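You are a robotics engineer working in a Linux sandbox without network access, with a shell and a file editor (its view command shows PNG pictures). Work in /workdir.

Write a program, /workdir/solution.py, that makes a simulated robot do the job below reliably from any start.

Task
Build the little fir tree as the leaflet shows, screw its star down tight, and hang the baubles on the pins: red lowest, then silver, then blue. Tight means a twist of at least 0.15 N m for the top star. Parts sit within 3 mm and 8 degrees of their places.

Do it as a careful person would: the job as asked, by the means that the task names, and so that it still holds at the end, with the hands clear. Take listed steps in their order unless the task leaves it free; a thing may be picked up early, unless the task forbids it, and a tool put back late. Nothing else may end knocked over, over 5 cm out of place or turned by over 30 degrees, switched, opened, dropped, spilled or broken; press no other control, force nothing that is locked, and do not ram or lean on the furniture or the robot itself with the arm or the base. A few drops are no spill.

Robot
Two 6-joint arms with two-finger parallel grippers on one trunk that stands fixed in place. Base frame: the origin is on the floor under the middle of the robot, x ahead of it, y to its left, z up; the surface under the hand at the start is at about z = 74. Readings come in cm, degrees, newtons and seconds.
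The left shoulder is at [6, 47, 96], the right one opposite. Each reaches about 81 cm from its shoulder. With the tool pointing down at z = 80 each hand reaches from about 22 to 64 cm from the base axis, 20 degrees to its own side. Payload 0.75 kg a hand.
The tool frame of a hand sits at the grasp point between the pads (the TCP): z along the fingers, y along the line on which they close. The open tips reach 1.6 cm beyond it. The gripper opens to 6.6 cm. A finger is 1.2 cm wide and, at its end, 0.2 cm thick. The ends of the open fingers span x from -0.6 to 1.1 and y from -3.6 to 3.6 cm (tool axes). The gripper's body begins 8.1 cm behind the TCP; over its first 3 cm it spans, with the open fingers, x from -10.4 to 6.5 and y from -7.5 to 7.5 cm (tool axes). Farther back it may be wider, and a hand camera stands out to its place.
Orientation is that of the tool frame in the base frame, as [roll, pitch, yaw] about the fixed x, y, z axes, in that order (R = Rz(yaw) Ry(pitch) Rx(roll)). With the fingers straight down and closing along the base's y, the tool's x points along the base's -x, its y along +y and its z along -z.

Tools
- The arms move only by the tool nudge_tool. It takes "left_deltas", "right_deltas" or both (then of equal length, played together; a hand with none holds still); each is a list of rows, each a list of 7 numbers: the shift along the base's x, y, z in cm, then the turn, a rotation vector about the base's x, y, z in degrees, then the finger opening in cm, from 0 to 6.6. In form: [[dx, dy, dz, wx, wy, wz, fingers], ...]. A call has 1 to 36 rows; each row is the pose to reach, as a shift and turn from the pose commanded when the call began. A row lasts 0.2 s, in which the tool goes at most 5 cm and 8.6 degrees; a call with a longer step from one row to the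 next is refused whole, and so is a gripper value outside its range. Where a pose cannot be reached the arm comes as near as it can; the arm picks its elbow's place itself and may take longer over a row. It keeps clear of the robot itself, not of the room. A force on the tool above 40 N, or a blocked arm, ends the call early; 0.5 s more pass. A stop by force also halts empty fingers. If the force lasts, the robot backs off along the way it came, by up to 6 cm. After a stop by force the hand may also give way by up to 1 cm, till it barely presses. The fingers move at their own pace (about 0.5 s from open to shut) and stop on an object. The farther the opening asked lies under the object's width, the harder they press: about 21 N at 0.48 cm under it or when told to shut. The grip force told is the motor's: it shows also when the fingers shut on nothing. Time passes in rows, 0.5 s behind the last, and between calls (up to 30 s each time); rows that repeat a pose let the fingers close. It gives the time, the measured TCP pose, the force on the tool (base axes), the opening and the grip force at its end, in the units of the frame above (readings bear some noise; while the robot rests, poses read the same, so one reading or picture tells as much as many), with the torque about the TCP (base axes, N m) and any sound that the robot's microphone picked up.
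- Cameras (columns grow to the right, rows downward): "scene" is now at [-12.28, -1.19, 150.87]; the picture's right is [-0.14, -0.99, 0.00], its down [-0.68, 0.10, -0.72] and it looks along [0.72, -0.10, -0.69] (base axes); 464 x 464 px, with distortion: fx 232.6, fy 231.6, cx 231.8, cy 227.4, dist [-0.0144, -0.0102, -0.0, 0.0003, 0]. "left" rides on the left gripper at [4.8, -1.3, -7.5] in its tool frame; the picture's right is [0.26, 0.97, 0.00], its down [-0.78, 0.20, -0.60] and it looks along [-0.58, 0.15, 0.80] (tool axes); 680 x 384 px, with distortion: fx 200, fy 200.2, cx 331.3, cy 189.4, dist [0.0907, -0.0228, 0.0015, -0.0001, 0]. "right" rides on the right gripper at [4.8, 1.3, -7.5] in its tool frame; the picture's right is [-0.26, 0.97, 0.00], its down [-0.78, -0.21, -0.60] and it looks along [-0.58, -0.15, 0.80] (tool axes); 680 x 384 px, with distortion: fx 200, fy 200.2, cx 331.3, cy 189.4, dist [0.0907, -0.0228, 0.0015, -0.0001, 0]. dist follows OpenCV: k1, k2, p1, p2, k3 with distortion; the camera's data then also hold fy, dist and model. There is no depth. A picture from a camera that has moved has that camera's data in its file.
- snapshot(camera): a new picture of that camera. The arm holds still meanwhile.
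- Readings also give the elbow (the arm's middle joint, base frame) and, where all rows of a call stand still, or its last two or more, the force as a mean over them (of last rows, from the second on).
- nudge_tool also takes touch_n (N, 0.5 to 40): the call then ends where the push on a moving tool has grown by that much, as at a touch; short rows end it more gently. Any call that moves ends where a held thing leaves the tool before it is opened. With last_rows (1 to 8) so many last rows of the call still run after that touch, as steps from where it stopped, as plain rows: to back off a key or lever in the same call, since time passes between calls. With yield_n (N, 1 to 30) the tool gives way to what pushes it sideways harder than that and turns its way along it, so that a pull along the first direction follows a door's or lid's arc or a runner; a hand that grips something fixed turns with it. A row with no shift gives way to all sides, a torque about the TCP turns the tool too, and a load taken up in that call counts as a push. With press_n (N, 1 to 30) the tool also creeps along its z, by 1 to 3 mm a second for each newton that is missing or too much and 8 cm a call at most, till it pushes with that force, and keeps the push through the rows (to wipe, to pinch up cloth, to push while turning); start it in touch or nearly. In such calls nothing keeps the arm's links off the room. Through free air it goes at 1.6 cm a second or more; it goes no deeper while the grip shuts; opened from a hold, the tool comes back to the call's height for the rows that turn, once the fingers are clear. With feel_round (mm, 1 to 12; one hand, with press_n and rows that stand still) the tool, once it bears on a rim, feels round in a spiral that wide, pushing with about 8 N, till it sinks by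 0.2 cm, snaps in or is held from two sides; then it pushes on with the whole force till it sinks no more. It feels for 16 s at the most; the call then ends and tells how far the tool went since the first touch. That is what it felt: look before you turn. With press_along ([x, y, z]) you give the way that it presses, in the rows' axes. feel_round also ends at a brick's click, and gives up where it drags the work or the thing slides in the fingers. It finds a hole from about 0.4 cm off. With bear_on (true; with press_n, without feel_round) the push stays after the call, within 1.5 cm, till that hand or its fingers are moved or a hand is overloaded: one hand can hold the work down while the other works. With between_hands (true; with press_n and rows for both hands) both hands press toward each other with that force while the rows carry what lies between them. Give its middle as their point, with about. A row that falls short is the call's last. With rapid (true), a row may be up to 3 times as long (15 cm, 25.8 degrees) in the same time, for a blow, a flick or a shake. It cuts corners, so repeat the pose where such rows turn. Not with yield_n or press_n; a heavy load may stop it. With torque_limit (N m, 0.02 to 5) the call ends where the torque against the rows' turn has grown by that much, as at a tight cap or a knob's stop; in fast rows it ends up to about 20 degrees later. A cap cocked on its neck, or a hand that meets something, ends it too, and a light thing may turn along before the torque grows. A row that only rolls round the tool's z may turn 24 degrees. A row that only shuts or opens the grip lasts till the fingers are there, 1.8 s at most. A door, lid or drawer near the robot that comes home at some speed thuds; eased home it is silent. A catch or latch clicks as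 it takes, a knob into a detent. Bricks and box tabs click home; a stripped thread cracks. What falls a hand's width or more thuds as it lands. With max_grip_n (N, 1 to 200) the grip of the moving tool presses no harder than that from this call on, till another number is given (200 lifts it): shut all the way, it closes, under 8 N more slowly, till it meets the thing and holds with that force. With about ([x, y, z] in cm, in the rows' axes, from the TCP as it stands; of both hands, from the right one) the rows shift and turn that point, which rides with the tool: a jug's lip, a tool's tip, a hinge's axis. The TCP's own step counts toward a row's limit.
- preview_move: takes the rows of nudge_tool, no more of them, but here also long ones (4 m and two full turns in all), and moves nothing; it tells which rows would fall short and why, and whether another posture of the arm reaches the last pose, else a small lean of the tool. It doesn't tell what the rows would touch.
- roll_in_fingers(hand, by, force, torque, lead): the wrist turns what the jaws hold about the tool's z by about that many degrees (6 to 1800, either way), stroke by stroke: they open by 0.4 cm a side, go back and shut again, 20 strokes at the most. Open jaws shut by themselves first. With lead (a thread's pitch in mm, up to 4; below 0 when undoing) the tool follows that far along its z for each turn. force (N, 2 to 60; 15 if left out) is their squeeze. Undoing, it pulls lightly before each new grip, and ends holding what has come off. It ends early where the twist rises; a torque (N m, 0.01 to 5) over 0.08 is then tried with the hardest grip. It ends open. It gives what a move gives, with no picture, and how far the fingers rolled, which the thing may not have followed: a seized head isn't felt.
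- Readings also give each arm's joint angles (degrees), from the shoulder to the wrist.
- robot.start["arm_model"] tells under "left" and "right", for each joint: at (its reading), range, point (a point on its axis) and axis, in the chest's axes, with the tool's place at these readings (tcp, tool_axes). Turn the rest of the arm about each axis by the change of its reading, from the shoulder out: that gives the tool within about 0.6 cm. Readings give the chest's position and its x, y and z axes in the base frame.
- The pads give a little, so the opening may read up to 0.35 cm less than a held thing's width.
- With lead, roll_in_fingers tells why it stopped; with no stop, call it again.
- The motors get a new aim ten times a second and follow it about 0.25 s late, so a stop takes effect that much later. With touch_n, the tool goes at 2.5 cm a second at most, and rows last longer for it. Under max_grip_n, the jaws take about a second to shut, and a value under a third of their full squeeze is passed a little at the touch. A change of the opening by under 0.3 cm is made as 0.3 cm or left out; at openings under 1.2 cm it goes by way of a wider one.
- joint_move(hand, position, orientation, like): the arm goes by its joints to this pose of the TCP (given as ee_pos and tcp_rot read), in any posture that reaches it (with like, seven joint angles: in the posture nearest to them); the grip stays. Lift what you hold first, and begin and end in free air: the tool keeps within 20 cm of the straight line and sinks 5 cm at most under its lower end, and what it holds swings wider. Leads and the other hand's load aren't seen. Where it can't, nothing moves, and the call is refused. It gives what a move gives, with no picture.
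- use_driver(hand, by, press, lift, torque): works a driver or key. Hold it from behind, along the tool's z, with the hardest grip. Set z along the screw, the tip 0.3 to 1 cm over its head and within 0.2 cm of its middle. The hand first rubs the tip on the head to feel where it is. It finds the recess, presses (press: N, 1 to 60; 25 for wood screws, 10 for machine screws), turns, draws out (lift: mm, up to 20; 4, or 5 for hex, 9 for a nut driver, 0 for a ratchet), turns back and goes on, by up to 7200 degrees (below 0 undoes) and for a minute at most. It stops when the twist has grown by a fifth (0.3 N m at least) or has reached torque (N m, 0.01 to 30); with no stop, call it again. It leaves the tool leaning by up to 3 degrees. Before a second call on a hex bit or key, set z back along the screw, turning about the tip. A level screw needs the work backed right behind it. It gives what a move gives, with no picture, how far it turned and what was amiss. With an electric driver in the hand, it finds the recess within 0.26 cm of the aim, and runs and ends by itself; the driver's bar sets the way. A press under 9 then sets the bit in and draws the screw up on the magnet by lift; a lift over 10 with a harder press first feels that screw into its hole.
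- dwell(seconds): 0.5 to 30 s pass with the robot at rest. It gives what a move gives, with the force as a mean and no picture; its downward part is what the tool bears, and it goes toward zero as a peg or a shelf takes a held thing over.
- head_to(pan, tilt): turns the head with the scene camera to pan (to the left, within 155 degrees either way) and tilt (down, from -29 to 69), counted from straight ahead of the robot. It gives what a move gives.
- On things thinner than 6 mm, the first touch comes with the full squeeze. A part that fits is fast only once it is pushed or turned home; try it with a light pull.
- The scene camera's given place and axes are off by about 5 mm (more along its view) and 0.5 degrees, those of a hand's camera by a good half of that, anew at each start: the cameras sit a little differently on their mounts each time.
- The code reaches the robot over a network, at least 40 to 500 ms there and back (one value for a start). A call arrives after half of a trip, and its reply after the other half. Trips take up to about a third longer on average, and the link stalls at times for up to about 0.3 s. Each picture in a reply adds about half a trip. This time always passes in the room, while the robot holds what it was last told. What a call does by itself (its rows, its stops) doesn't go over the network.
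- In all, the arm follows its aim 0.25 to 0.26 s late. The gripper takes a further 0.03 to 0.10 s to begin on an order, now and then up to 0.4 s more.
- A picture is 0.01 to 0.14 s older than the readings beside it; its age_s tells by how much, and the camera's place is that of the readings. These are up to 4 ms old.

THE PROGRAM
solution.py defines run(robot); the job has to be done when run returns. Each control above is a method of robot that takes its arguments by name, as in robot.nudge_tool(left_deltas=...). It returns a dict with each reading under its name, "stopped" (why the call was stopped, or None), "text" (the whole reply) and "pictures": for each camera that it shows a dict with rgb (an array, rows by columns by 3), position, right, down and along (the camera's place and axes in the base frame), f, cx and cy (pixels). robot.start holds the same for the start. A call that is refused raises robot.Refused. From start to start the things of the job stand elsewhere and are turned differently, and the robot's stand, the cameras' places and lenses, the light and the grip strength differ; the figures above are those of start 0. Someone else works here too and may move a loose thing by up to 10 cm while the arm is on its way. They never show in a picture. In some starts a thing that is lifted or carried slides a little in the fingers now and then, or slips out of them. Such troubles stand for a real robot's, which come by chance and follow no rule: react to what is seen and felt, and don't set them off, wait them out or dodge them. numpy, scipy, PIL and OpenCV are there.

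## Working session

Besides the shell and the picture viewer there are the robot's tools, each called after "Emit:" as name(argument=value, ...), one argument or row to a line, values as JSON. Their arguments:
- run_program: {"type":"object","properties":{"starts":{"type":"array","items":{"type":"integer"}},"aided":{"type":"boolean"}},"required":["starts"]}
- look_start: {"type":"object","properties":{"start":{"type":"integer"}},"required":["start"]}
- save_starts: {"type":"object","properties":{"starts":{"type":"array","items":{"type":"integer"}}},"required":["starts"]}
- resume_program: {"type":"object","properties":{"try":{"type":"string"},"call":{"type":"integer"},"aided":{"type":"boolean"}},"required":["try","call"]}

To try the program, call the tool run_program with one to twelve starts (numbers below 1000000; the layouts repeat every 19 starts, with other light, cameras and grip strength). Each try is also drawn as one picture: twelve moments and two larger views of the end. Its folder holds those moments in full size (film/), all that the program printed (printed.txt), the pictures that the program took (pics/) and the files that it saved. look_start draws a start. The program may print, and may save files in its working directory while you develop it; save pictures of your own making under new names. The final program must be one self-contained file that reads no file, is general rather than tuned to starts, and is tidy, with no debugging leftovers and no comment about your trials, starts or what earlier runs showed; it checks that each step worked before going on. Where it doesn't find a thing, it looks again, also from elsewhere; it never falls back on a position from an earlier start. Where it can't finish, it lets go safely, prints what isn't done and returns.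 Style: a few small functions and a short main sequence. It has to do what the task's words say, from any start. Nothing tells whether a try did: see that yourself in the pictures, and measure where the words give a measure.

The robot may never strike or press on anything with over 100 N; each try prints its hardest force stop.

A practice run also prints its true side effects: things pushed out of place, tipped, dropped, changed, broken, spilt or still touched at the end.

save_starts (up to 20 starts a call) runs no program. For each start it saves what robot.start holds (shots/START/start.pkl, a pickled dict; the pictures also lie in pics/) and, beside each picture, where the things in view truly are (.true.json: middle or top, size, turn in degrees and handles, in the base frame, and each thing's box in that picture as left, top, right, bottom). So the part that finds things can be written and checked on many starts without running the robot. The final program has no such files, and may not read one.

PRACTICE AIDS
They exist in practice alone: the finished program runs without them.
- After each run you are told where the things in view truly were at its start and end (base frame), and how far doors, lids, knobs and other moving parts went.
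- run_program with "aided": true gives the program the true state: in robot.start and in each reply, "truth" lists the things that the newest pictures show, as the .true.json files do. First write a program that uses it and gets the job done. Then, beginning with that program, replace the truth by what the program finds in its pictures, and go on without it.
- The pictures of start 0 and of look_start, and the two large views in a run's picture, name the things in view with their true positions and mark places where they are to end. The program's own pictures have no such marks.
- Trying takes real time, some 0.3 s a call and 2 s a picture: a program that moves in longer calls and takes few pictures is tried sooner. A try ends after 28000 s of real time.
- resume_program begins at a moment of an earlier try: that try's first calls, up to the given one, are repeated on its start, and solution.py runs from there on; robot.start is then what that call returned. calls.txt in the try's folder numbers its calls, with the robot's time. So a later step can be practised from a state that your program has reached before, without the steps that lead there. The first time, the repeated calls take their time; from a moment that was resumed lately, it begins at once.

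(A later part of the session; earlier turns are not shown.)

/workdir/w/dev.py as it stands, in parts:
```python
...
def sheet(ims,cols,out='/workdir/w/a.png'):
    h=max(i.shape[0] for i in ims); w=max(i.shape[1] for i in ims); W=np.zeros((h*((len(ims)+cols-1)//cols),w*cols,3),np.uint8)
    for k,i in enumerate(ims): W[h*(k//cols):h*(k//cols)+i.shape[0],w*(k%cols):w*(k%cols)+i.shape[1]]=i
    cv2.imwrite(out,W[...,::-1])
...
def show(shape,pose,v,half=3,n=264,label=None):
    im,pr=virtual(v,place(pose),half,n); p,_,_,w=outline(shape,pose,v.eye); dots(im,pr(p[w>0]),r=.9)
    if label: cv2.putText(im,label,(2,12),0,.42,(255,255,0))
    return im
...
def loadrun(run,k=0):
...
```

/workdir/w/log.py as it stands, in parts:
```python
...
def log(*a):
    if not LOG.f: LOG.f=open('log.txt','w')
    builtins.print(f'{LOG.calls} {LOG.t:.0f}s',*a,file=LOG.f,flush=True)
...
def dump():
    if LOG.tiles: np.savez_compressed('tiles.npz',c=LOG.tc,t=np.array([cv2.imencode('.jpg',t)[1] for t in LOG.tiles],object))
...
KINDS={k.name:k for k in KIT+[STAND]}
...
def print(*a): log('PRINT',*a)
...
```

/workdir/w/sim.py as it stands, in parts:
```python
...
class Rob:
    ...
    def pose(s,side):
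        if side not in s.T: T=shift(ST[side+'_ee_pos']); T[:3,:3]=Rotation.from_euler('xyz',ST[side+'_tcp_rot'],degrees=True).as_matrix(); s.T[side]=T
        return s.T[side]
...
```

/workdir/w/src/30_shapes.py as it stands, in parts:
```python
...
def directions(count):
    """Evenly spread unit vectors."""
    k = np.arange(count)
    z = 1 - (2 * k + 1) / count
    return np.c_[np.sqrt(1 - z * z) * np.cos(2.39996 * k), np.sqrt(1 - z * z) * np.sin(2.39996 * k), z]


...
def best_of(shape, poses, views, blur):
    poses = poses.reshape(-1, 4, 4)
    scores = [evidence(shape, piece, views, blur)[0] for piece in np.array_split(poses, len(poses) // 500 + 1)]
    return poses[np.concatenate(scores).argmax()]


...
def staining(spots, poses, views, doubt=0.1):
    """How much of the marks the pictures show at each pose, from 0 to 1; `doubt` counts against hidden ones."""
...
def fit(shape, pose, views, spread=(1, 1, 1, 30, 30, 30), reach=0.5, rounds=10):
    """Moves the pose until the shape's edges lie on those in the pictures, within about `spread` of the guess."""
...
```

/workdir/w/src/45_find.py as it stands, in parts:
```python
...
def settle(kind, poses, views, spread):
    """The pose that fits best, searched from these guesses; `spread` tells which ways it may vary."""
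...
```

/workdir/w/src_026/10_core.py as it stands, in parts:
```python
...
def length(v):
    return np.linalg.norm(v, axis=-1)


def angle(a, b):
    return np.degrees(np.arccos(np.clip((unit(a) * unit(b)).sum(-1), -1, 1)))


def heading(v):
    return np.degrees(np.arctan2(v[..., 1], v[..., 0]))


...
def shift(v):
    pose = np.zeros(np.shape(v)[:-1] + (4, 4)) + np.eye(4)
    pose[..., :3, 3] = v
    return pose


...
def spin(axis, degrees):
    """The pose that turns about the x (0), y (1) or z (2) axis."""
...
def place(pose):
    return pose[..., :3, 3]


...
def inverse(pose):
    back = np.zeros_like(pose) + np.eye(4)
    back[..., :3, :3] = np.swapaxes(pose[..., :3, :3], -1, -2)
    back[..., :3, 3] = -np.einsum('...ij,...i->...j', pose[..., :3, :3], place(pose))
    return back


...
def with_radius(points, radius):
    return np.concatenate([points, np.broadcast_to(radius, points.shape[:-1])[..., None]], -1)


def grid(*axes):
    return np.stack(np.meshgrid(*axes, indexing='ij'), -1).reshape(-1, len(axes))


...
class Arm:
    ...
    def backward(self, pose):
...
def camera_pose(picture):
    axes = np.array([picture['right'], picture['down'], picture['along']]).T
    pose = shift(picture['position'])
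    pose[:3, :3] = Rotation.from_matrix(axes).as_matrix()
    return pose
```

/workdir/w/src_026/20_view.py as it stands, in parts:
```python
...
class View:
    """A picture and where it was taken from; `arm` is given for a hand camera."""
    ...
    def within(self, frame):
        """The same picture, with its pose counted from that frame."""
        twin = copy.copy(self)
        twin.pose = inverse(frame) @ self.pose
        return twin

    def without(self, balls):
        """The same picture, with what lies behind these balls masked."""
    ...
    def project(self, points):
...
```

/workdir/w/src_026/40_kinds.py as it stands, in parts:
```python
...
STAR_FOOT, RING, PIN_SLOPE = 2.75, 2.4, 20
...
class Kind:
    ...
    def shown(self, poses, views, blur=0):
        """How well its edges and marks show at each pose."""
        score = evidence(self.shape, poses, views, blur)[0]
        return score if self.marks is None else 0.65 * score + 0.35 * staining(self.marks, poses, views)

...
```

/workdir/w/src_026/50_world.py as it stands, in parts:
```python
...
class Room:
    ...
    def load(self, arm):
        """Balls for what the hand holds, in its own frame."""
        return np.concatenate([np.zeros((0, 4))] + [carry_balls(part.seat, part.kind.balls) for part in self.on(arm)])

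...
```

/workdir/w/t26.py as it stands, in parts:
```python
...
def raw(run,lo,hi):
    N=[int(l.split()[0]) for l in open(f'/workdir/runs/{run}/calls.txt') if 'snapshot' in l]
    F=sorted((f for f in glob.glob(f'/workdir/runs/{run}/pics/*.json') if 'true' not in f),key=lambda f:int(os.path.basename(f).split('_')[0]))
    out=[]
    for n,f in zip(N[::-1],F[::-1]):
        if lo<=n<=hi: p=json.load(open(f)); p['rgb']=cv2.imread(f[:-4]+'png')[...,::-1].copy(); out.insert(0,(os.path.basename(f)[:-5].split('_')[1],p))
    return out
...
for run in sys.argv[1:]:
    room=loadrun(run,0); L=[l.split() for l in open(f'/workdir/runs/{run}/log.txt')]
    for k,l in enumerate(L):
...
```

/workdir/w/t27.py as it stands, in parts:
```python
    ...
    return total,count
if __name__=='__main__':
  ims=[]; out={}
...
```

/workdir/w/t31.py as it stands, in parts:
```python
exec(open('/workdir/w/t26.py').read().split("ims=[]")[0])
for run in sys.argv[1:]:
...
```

```bash
cd /workdir; cat > w/t32.py <<'E'
"bauble cross-check cases -> own-view ball drawn unshifted in the helper's views"
exec(open('/workdir/w/t26.py').read().split("ims=[]")[0])
def cases(runs,only=None):
  for run in runs:
    room=loadrun(run,0); L=[l.split() for l in open(f'/workdir/runs/{run}/log.txt')]
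    for k,l in enumerate(L):
        if len(l)>2 and l[2]=='cross' and L[k-1][4]=='bauble':
            n=int(l[0]); kind=KINDS[L[k-1][3]+' bauble']
            sh=np.array(' '.join(l[3:]).split(']')[0].replace('[','').split(),float)
            if only and not only(run,n,sh): continue
            R=raw(run,n-8,n)[-3:]
            H=room.arms[R[2][0]=='right']; O=H.partner; H.width=2.42; O.width=3
            H.joints=H.backward(camera_pose(R[2][1])@inverse(H.given_mount)); V=[View(p,O) for c,p in R[:2]]
            O.joints=V[1].joints; own=View(R[2][1],H); H.look=lambda own=own:own
            yield run,n,kind,H,own,V,sh
if __name__=='__main__':
  ims=[]
  for run,n,kind,H,own,V,sh in cases(sys.argv[1:],lambda r,n,sh:length(sh)>.45):
    W=[own.within(H.pose)]
    c=fit(kind.blob,best_of(kind.blob,shift(grid(np.arange(-1,1.5,.05),[0],np.arange(0,1.8,.05))),W,1),W,(.3,.04,.3,.1,.1,.1),reach=.25)
    print(run[-2:],n,sh,place(c),[round(length(v.eye-place(H.pose@c))) for v in V],[v.project(place(H.pose@c)).round() for v in V])
    for v in [own]+V: ims.append(show(kind.blob,H.pose@c,v,3.6,180,f'{run[-2:]} {n}'))
  sheet(ims,9)
E
python w/t32.py 027_start38 027_start51 027_start56 027_start57 027_start58 027_start59
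```

```text
51 587 [0.13 0.46 0.73] [ 0.08 -0.    1.75] [16, 15] [array([308., 121.]), array([386., 126.])]
56 627 [-0.07  0.35  0.37] [ 0.05 -0.    1.  ] [14, 21] [array([231.,  49.]), array([317., 160.])]
56 827 [0.03 0.19 0.53] [0.61 0.   0.56] [15, 16] [array([300., 106.]), array([276.,  82.])]
57 874 [-0.21  0.08  0.42] [ 0.13 -0.01  0.91] [16, 15] [array([289., 118.]), array([359.,  68.])]
58 598 [-0.94  0.22 -0.9 ] [ 0.32 -0.    0.89] [16, 16] [array([293.,  45.]), array([311.,  29.])]
58 607 [ 0.67 -0.41  0.17] [ 0.33 -0.    0.98] [12, 14] [array([223., 125.]), array([298.,  66.])]
58 618 [1.25 0.31 1.52] [ 0.34 -0.01  0.92] [15, 15] [array([291.,  94.]), array([228.,  73.])]
58 841 [-0.22 -0.47  0.36] [ 0.32 -0.    0.64] [21, 23] [array([274., 160.]), array([241., 105.])]
58 850 [-0.13 -0.78  0.2 ] [ 0.34 -0.    0.65] [22, 20] [array([160.,  72.]), array([303.,  56.])]
58 941 [-0.17 -0.39  0.25] [ 0.01 -0.    1.27] [15, 15] [array([306.,  93.]), array([207., 107.])]
58 950 [-0.41 -0.23  0.59] [-0.02 -0.    1.32] [15, 16] [array([279., 117.]), array([269., 121.])]
58 981 [-0.59 -0.42  0.73] [ 0.26 -0.01  1.16] [14, 15] [array([250., 142.]), array([282., 135.])]
59 571 [-0.26 -0.09  0.48] [-0.26 -0.    1.58] [15, 15] [array([201., 109.]), array([227.,  87.])]
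59 729 [0.42 0.96 0.92] [0.28 0.   1.34] [14, 20] [array([144.,  39.]), array([252.,  79.])]
```

View /workdir/w/a.png

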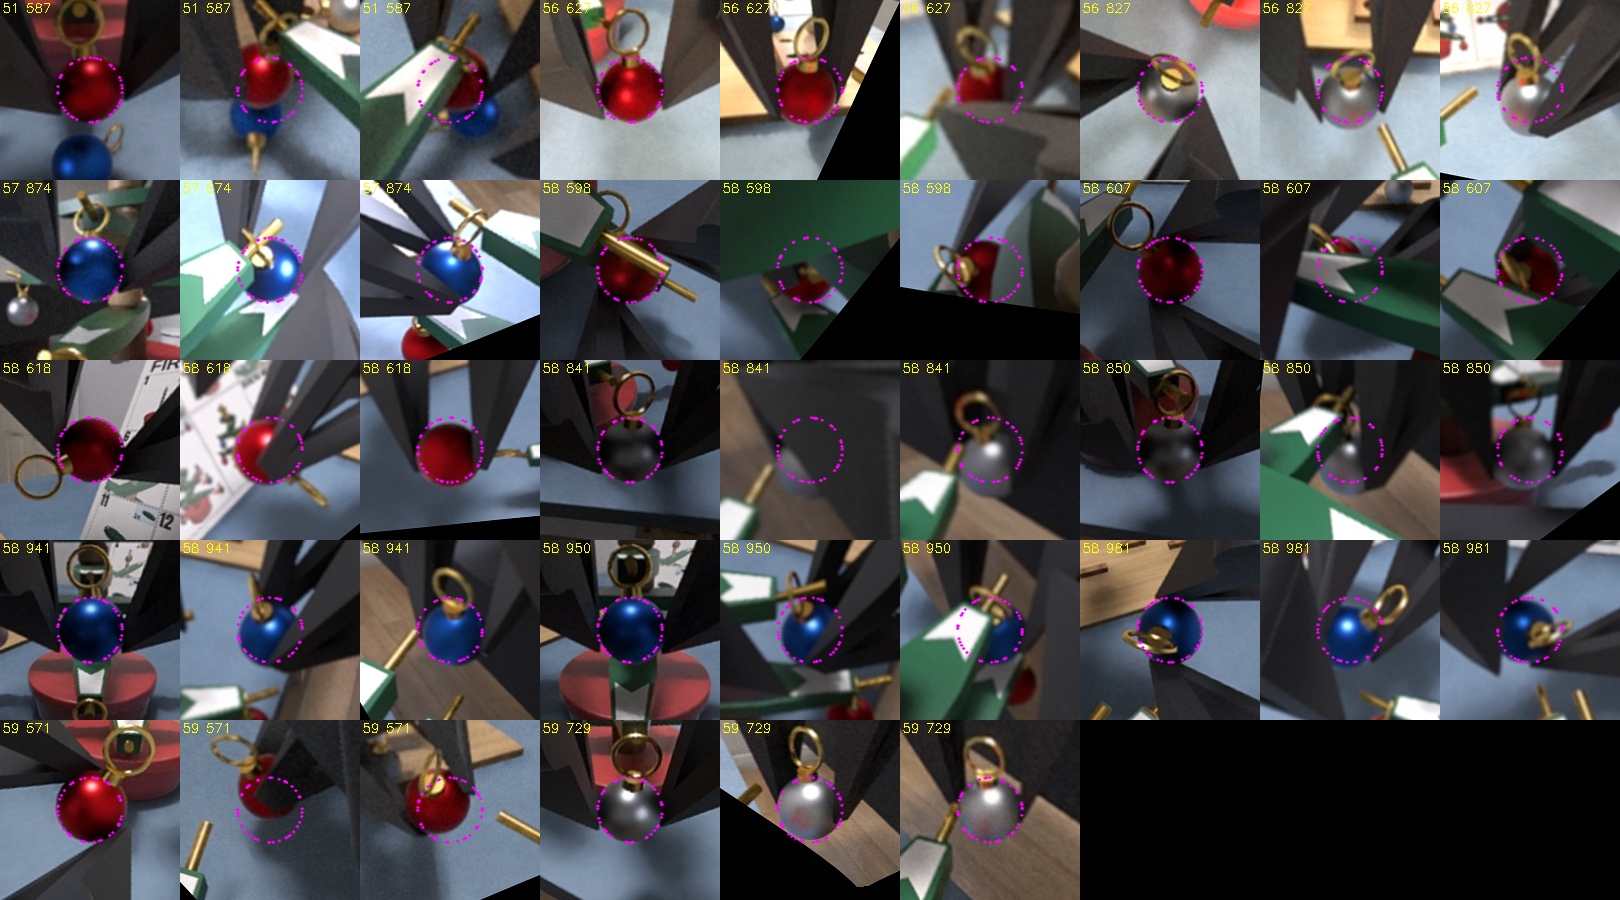

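```bash
cd /workdir; cat > w/t33.py <<'E'
exec(open('/workdir/w/t26.py').read().split("ims=[]")[0])
ims=[]
for run,n in (('027_start58',573),('027_start56',602),('027_start59',607),('027_start56',889)):
    ims+=[p['rgb'] for c,p in raw(run,n-4,n)[-2:]]
sheet(ims,2)
E
python w/t33.py; grep -h " bough " runs/027*/log.txt | grep -v "held\|plan\|MARK\|refit\|closed\|let go\|PRINT" | awk '{print $5}' | sort -n | awk '{a[NR]=$1} END{for(i=1;i<=25;i++) printf "%s ",a[i]; print "... median",a[int(NR/2)],NR}'
```

```text
0.22 0.27 0.27 0.33 0.47 0.48 0.50 0.51 0.51 0.52 0.53 0.53 0.54 0.55 0.56 0.56 0.56 0.57 0.57 0.57 0.58 0.58 0.58 0.58 0.59 ... median 0.67 201
```

View /workdir/w/a.png

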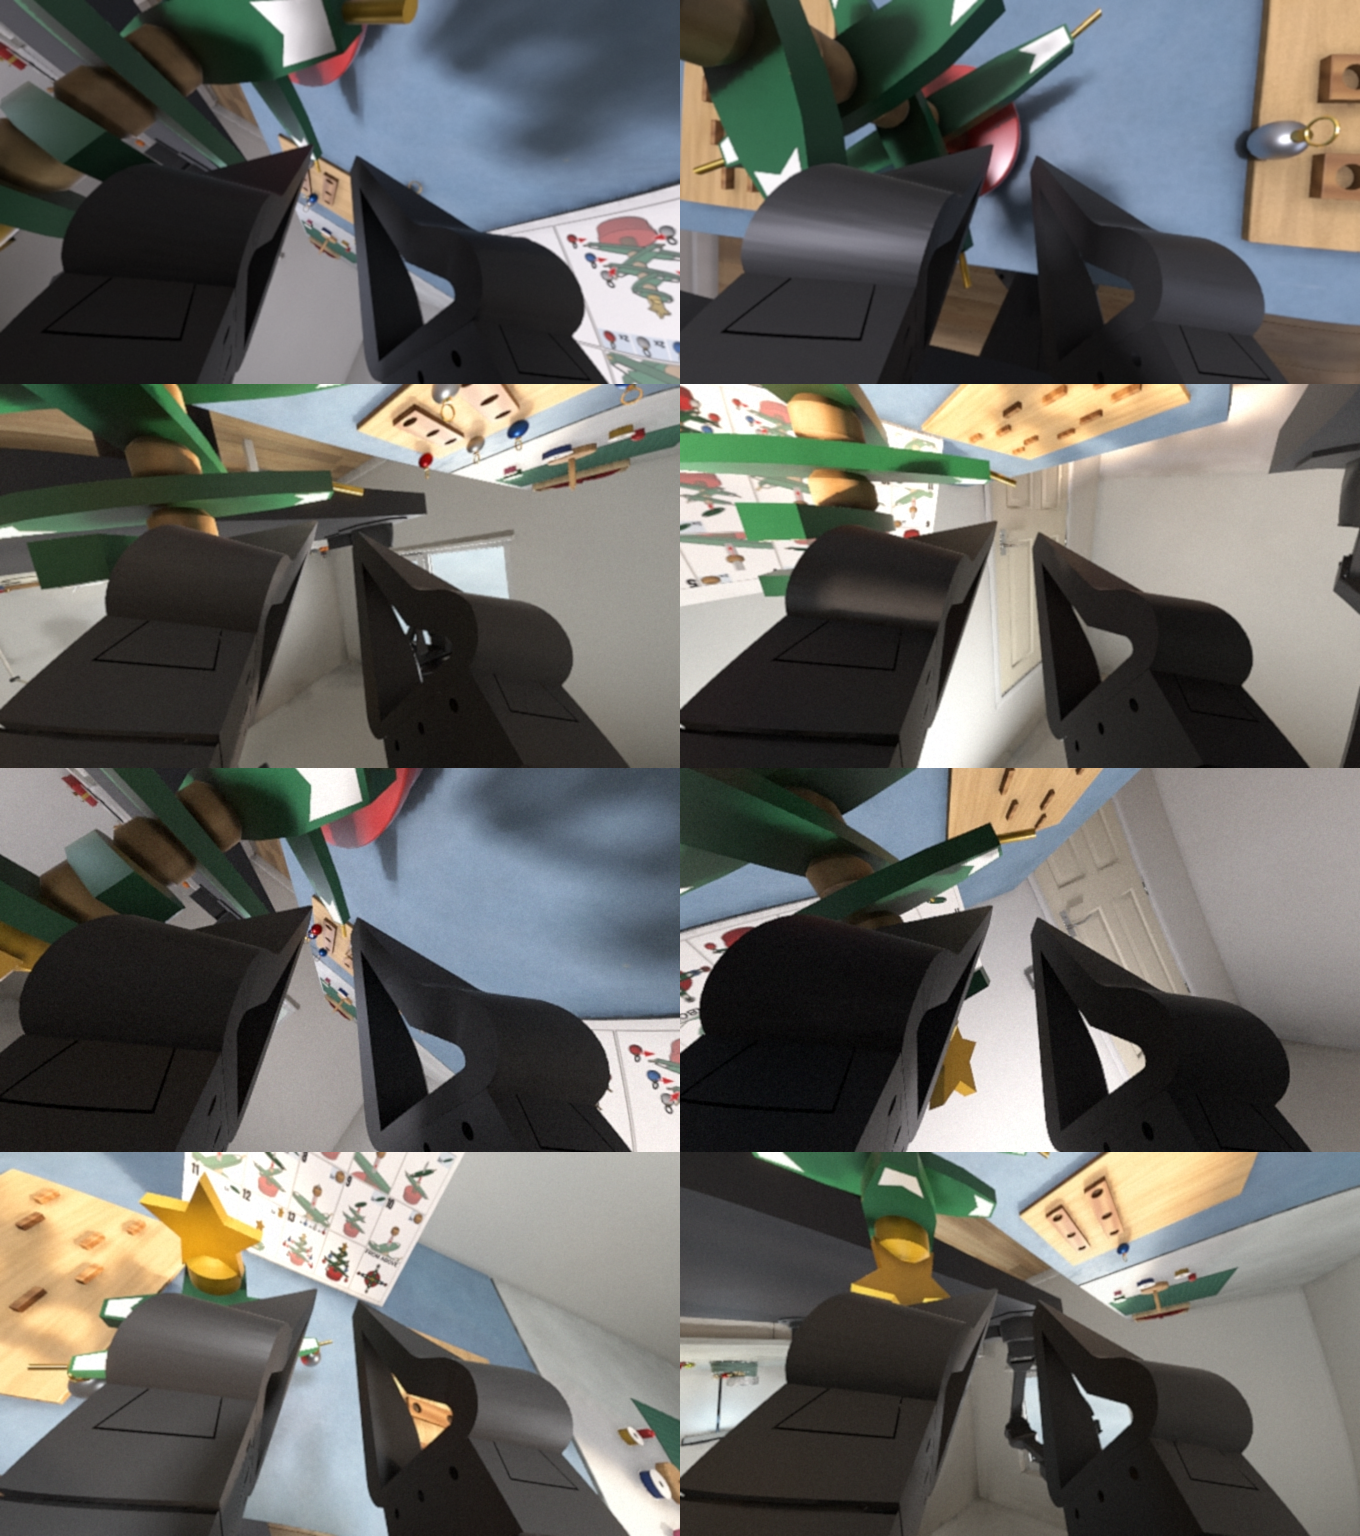

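```bash
cd /workdir; cp -r w/src w/src_027; cat w/ed.py; cat > w/t34.py <<'E'
"truth for all bauble cross-checks (no shift, pins masked), with a sheet to check by eye"
exec(open('/workdir/w/t32.py').read().split("if __name__")[0])
def room_after(run,n):
    ST=pickle.load(open(f'/workdir/runs/{run}/states.pkl','rb')); k=next((k for k,(m,S) in enumerate(ST) if S['call']>=n),len(ST)-1)
    return loadrun(run,k)
def pins(room):
    B=np.concatenate([p.balls for p in room.stacked]); return with_radius(B[B[:,3]<.3,:3],.35)
if __name__=='__main__':
  ims=[]; out={}
  for run,n,kind,H,own,V,sh in cases(sys.argv[2:]):
    P=pins(room_after(run,n)); W=[v.within(H.pose) for v in [own]+V]; M=[v.without(P).within(H.pose) for v in [own]+V]
    c=fit(kind.blob,best_of(kind.blob,shift(grid(np.arange(-1,1.5,.05),[0],np.arange(0,1.8,.05))),W,1),W,(.3,.04,.3,.1,.1,.1),reach=.25)
    ways = directions(1200)[:, None]; G=(shift(place(c)) @ spin(2, heading(ways)) @ spin(1, angle(ways, Z)) @ spin(2, np.arange(0, 180, 20))).reshape(-1,4,4)
    s=staining(kind.marks,G,M,1.0); T=settle(kind,G[np.argsort(-s)[:30]],M,(.1,.04,.1,10,10,10))
    far=length(place(G@shift(RING*Z))-place(T@shift(RING*Z)))>1.2
    print(run[-2:],n,kind.name[:4],'shown %.2f stain %.2f (own %.2f) other %.2f'%(kind.shown(T,W),staining(kind.marks,T,M,1.0),staining(kind.marks,T,M[:1],.1),s[far].max()),flush=True)
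    out[run,n]=T
    for k,v in enumerate(W): ims.append(show(kind.shape,T,v,3.6,120,'' if k else f'{run[-2:]} {n}'))
  pickle.dump(out,open(f'/workdir/w/truth_rings{sys.argv[1]}.pkl','wb')); sheet(ims,15,f'/workdir/w/r{sys.argv[1]}.png')
E
export OMP_NUM_THREADS=1 OPENBLAS_NUM_THREADS=1; (python w/t34.py 1 027_start38 027_start51 027_start56 > /tmp/a1 & python w/t34.py 2 027_start57 027_start58 027_start59 > /tmp/a2; wait); paste /tmp/a1 /tmp/a2
```

```text
import sys
def sub(f,a,b):
    p='/workdir/w/'+(f if f.endswith('.py') else 'src/'+[x for x in __import__('os').listdir('/workdir/w/src') if x.startswith(f)][0]); s=open(p).read()
    assert s.count(a)==1,(f,a[:60],s.count(a)); open(p,'w').write(s.replace(a,b))
def cut(f,a,b,new):
    p='/workdir/w/src/'+[x for x in __import__('os').listdir('/workdir/w/src') if x.startswith(f)][0]; s=open(p).read()
    assert s.count(a)==1,(a,s.count(a)); i=s.index(a); j=s.index(b,i+1); open(p,'w').write(s[:i]+new+s[j:])
38 660 red  shown 0.41 stain 0.15 (own 0.45) other 0.20	57 600 red  shown 0.66 stain 0.51 (own 0.85) other 0.32
38 668 red  shown 0.60 stain 0.53 (own 0.78) other 0.32	57 608 red  shown 0.54 stain 0.47 (own 0.80) other 0.35
38 717 red  shown 0.51 stain 0.54 (own 0.78) other 0.28	57 672 red  shown 0.56 stain 0.49 (own 0.91) other 0.39
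38 725 red  shown 0.48 stain 0.49 (own 0.92) other 0.22	57 681 red  shown 0.44 stain 0.40 (own 0.66) other 0.41
38 792 silv shown 0.48 stain 0.47 (own 0.86) other 0.34	57 733 silv shown 0.54 stain 0.33 (own 0.65) other 0.29
38 801 silv shown 0.51 stain 0.40 (own 0.73) other 0.29	57 741 silv shown 0.50 stain 0.45 (own 0.81) other 0.36
38 851 silv shown 0.57 stain 0.56 (own 0.84) other 0.21	57 791 silv shown 0.57 stain 0.46 (own 0.85) other 0.20
38 859 silv shown 0.42 stain 0.46 (own 0.91) other 0.24	57 799 silv shown 0.47 stain 0.38 (own 0.71) other 0.19
38 914 blue shown 0.51 stain 0.52 (own 0.84) other 0.41	57 865 blue shown 0.56 stain 0.52 (own 0.92) other 0.43
38 922 blue shown 0.43 stain 0.40 (own 0.73) other 0.29	57 874 blue shown 0.51 stain 0.45 (own 0.80) other 0.29
38 976 blue shown 0.55 stain 0.47 (own 0.90) other 0.33	57 907 blue shown 0.53 stain 0.48 (own 0.65) other 0.28
38 985 blue shown 0.34 stain 0.20 (own 0.18) other 0.24	57 915 blue shown 0.43 stain 0.45 (own 0.79) other 0.28
51 577 red  shown 0.61 stain 0.41 (own 0.75) other 0.30	58 598 red  shown 0.39 stain 0.40 (own 0.94) other 0.44
51 587 red  shown 0.45 stain 0.43 (own 0.76) other 0.34	58 607 red  shown 0.42 stain 0.40 (own 0.80) other 0.24
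51 639 red  shown 0.53 stain 0.45 (own 0.80) other 0.36	58 618 red  shown 0.69 stain 0.67 (own 0.82) other 0.42
51 648 red  shown 0.43 stain 0.37 (own 0.33) other 0.40	58 716 red  shown 0.56 stain 0.54 (own 0.89) other 0.31
51 679 silv shown 0.52 stain 0.51 (own 0.85) other 0.34	58 724 red  shown 0.36 stain 0.37 (own 0.69) other 0.23
51 687 silv shown 0.47 stain 0.46 (own 0.65) other 0.26	58 775 red  shown 0.53 stain 0.50 (own 0.90) other 0.35
51 750 silv shown 0.59 stain 0.48 (own 0.88) other 0.29	58 783 red  shown 0.49 stain 0.53 (own 0.83) other 0.28
51 758 silv shown 0.57 stain 0.37 (own 0.76) other 0.23	58 841 silv shown 0.55 stain 0.41 (own 0.81) other 0.33
51 788 blue shown 0.54 stain 0.53 (own 0.65) other 0.30	58 850 silv shown 0.36 stain 0.31 (own 0.60) other 0.31
51 796 blue shown 0.60 stain 0.25 (own 0.50) other 0.39	58 900 silv shown 0.57 stain 0.52 (own 0.93) other 0.37
51 848 blue shown 0.64 stain 0.43 (own 0.50) other 0.31	58 909 silv shown 0.54 stain 0.37 (own 0.83) other 0.35
51 856 blue shown 0.58 stain 0.49 (own 0.50) other 0.30	58 941 blue shown 0.52 stain 0.50 (own 0.89) other 0.32
56 563 red  shown 0.60 stain 0.49 (own 0.85) other 0.24	58 950 blue shown 0.40 stain 0.42 (own 0.85) other 0.45
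56 573 red  shown 0.44 stain 0.40 (own 0.64) other 0.26	58 981 blue shown 0.48 stain 0.49 (own 0.81) other 0.27
56 627 red  shown 0.49 stain 0.34 (own 0.81) other 0.35	58 989 blue shown 0.41 stain 0.15 (own 0.50) other 0.13
56 636 red  shown 0.50 stain 0.31 (own 0.76) other 0.33	58 1008 blue shown 0.50 stain 0.17 (own 0.74) other 0.16
56 686 red  shown 0.69 stain 0.55 (own 0.90) other 0.23	58 1029 blue shown 0.58 stain 0.65 (own 0.73) other 0.34
56 694 red  shown 0.54 stain 0.44 (own 0.78) other 0.27	58 1037 blue shown 0.49 stain 0.38 (own 0.69) other 0.28
56 764 silv shown 0.52 stain 0.45 (own 0.75) other 0.25	59 571 red  shown 0.53 stain 0.55 (own 0.94) other 0.35
56 773 silv shown 0.43 stain 0.41 (own 0.85) other 0.22	59 579 red  shown 0.54 stain 0.52 (own 0.80) other 0.31
56 827 silv shown 0.59 stain 0.54 (own 0.84) other 0.28	59 631 red  shown 0.61 stain 0.68 (own 0.90) other 0.42
56 836 silv shown 0.45 stain 0.43 (own 0.81) other 0.27	59 639 red  shown 0.69 stain 0.53 (own 0.87) other 0.42
56 868 blue shown 0.57 stain 0.49 (own 0.66) other 0.38	59 689 red  shown 0.68 stain 0.54 (own 0.88) other 0.31
56 876 blue shown 0.51 stain 0.45 (own 0.74) other 0.32	59 698 red  shown 0.60 stain 0.51 (own 0.91) other 0.28
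56 934 blue shown 0.53 stain 0.41 (own 0.80) other 0.30	59 729 silv shown 0.56 stain 0.62 (own 0.89) other 0.33
56 942 blue shown 0.54 stain 0.47 (own 0.76) other 0.30	59 737 silv shown 0.46 stain 0.49 (own 0.86) other 0.38
	59 789 silv shown 0.59 stain 0.39 (own 0.50) other 0.43
	59 797 silv shown 0.50 stain 0.45 (own 0.73) other 0.27
	59 827 blue shown 0.62 stain 0.42 (own 0.82) other 0.27
	59 835 blue shown 0.58 stain 0.35 (own 0.81) other 0.41
	59 850 blue shown 0.54 stain 0.26 (own 0.50) other 0.25
	59 907 blue shown 0.60 stain 0.56 (own 0.84) other 0.38
	59 915 blue shown 0.59 stain 0.45 (own 0.83) other 0.35
	59 970 blue shown 0.60 stain 0.51 (own 0.94) other 0.35
	59 979 blue shown 0.68 stain 0.48 (own 0.86) other 0.32
```

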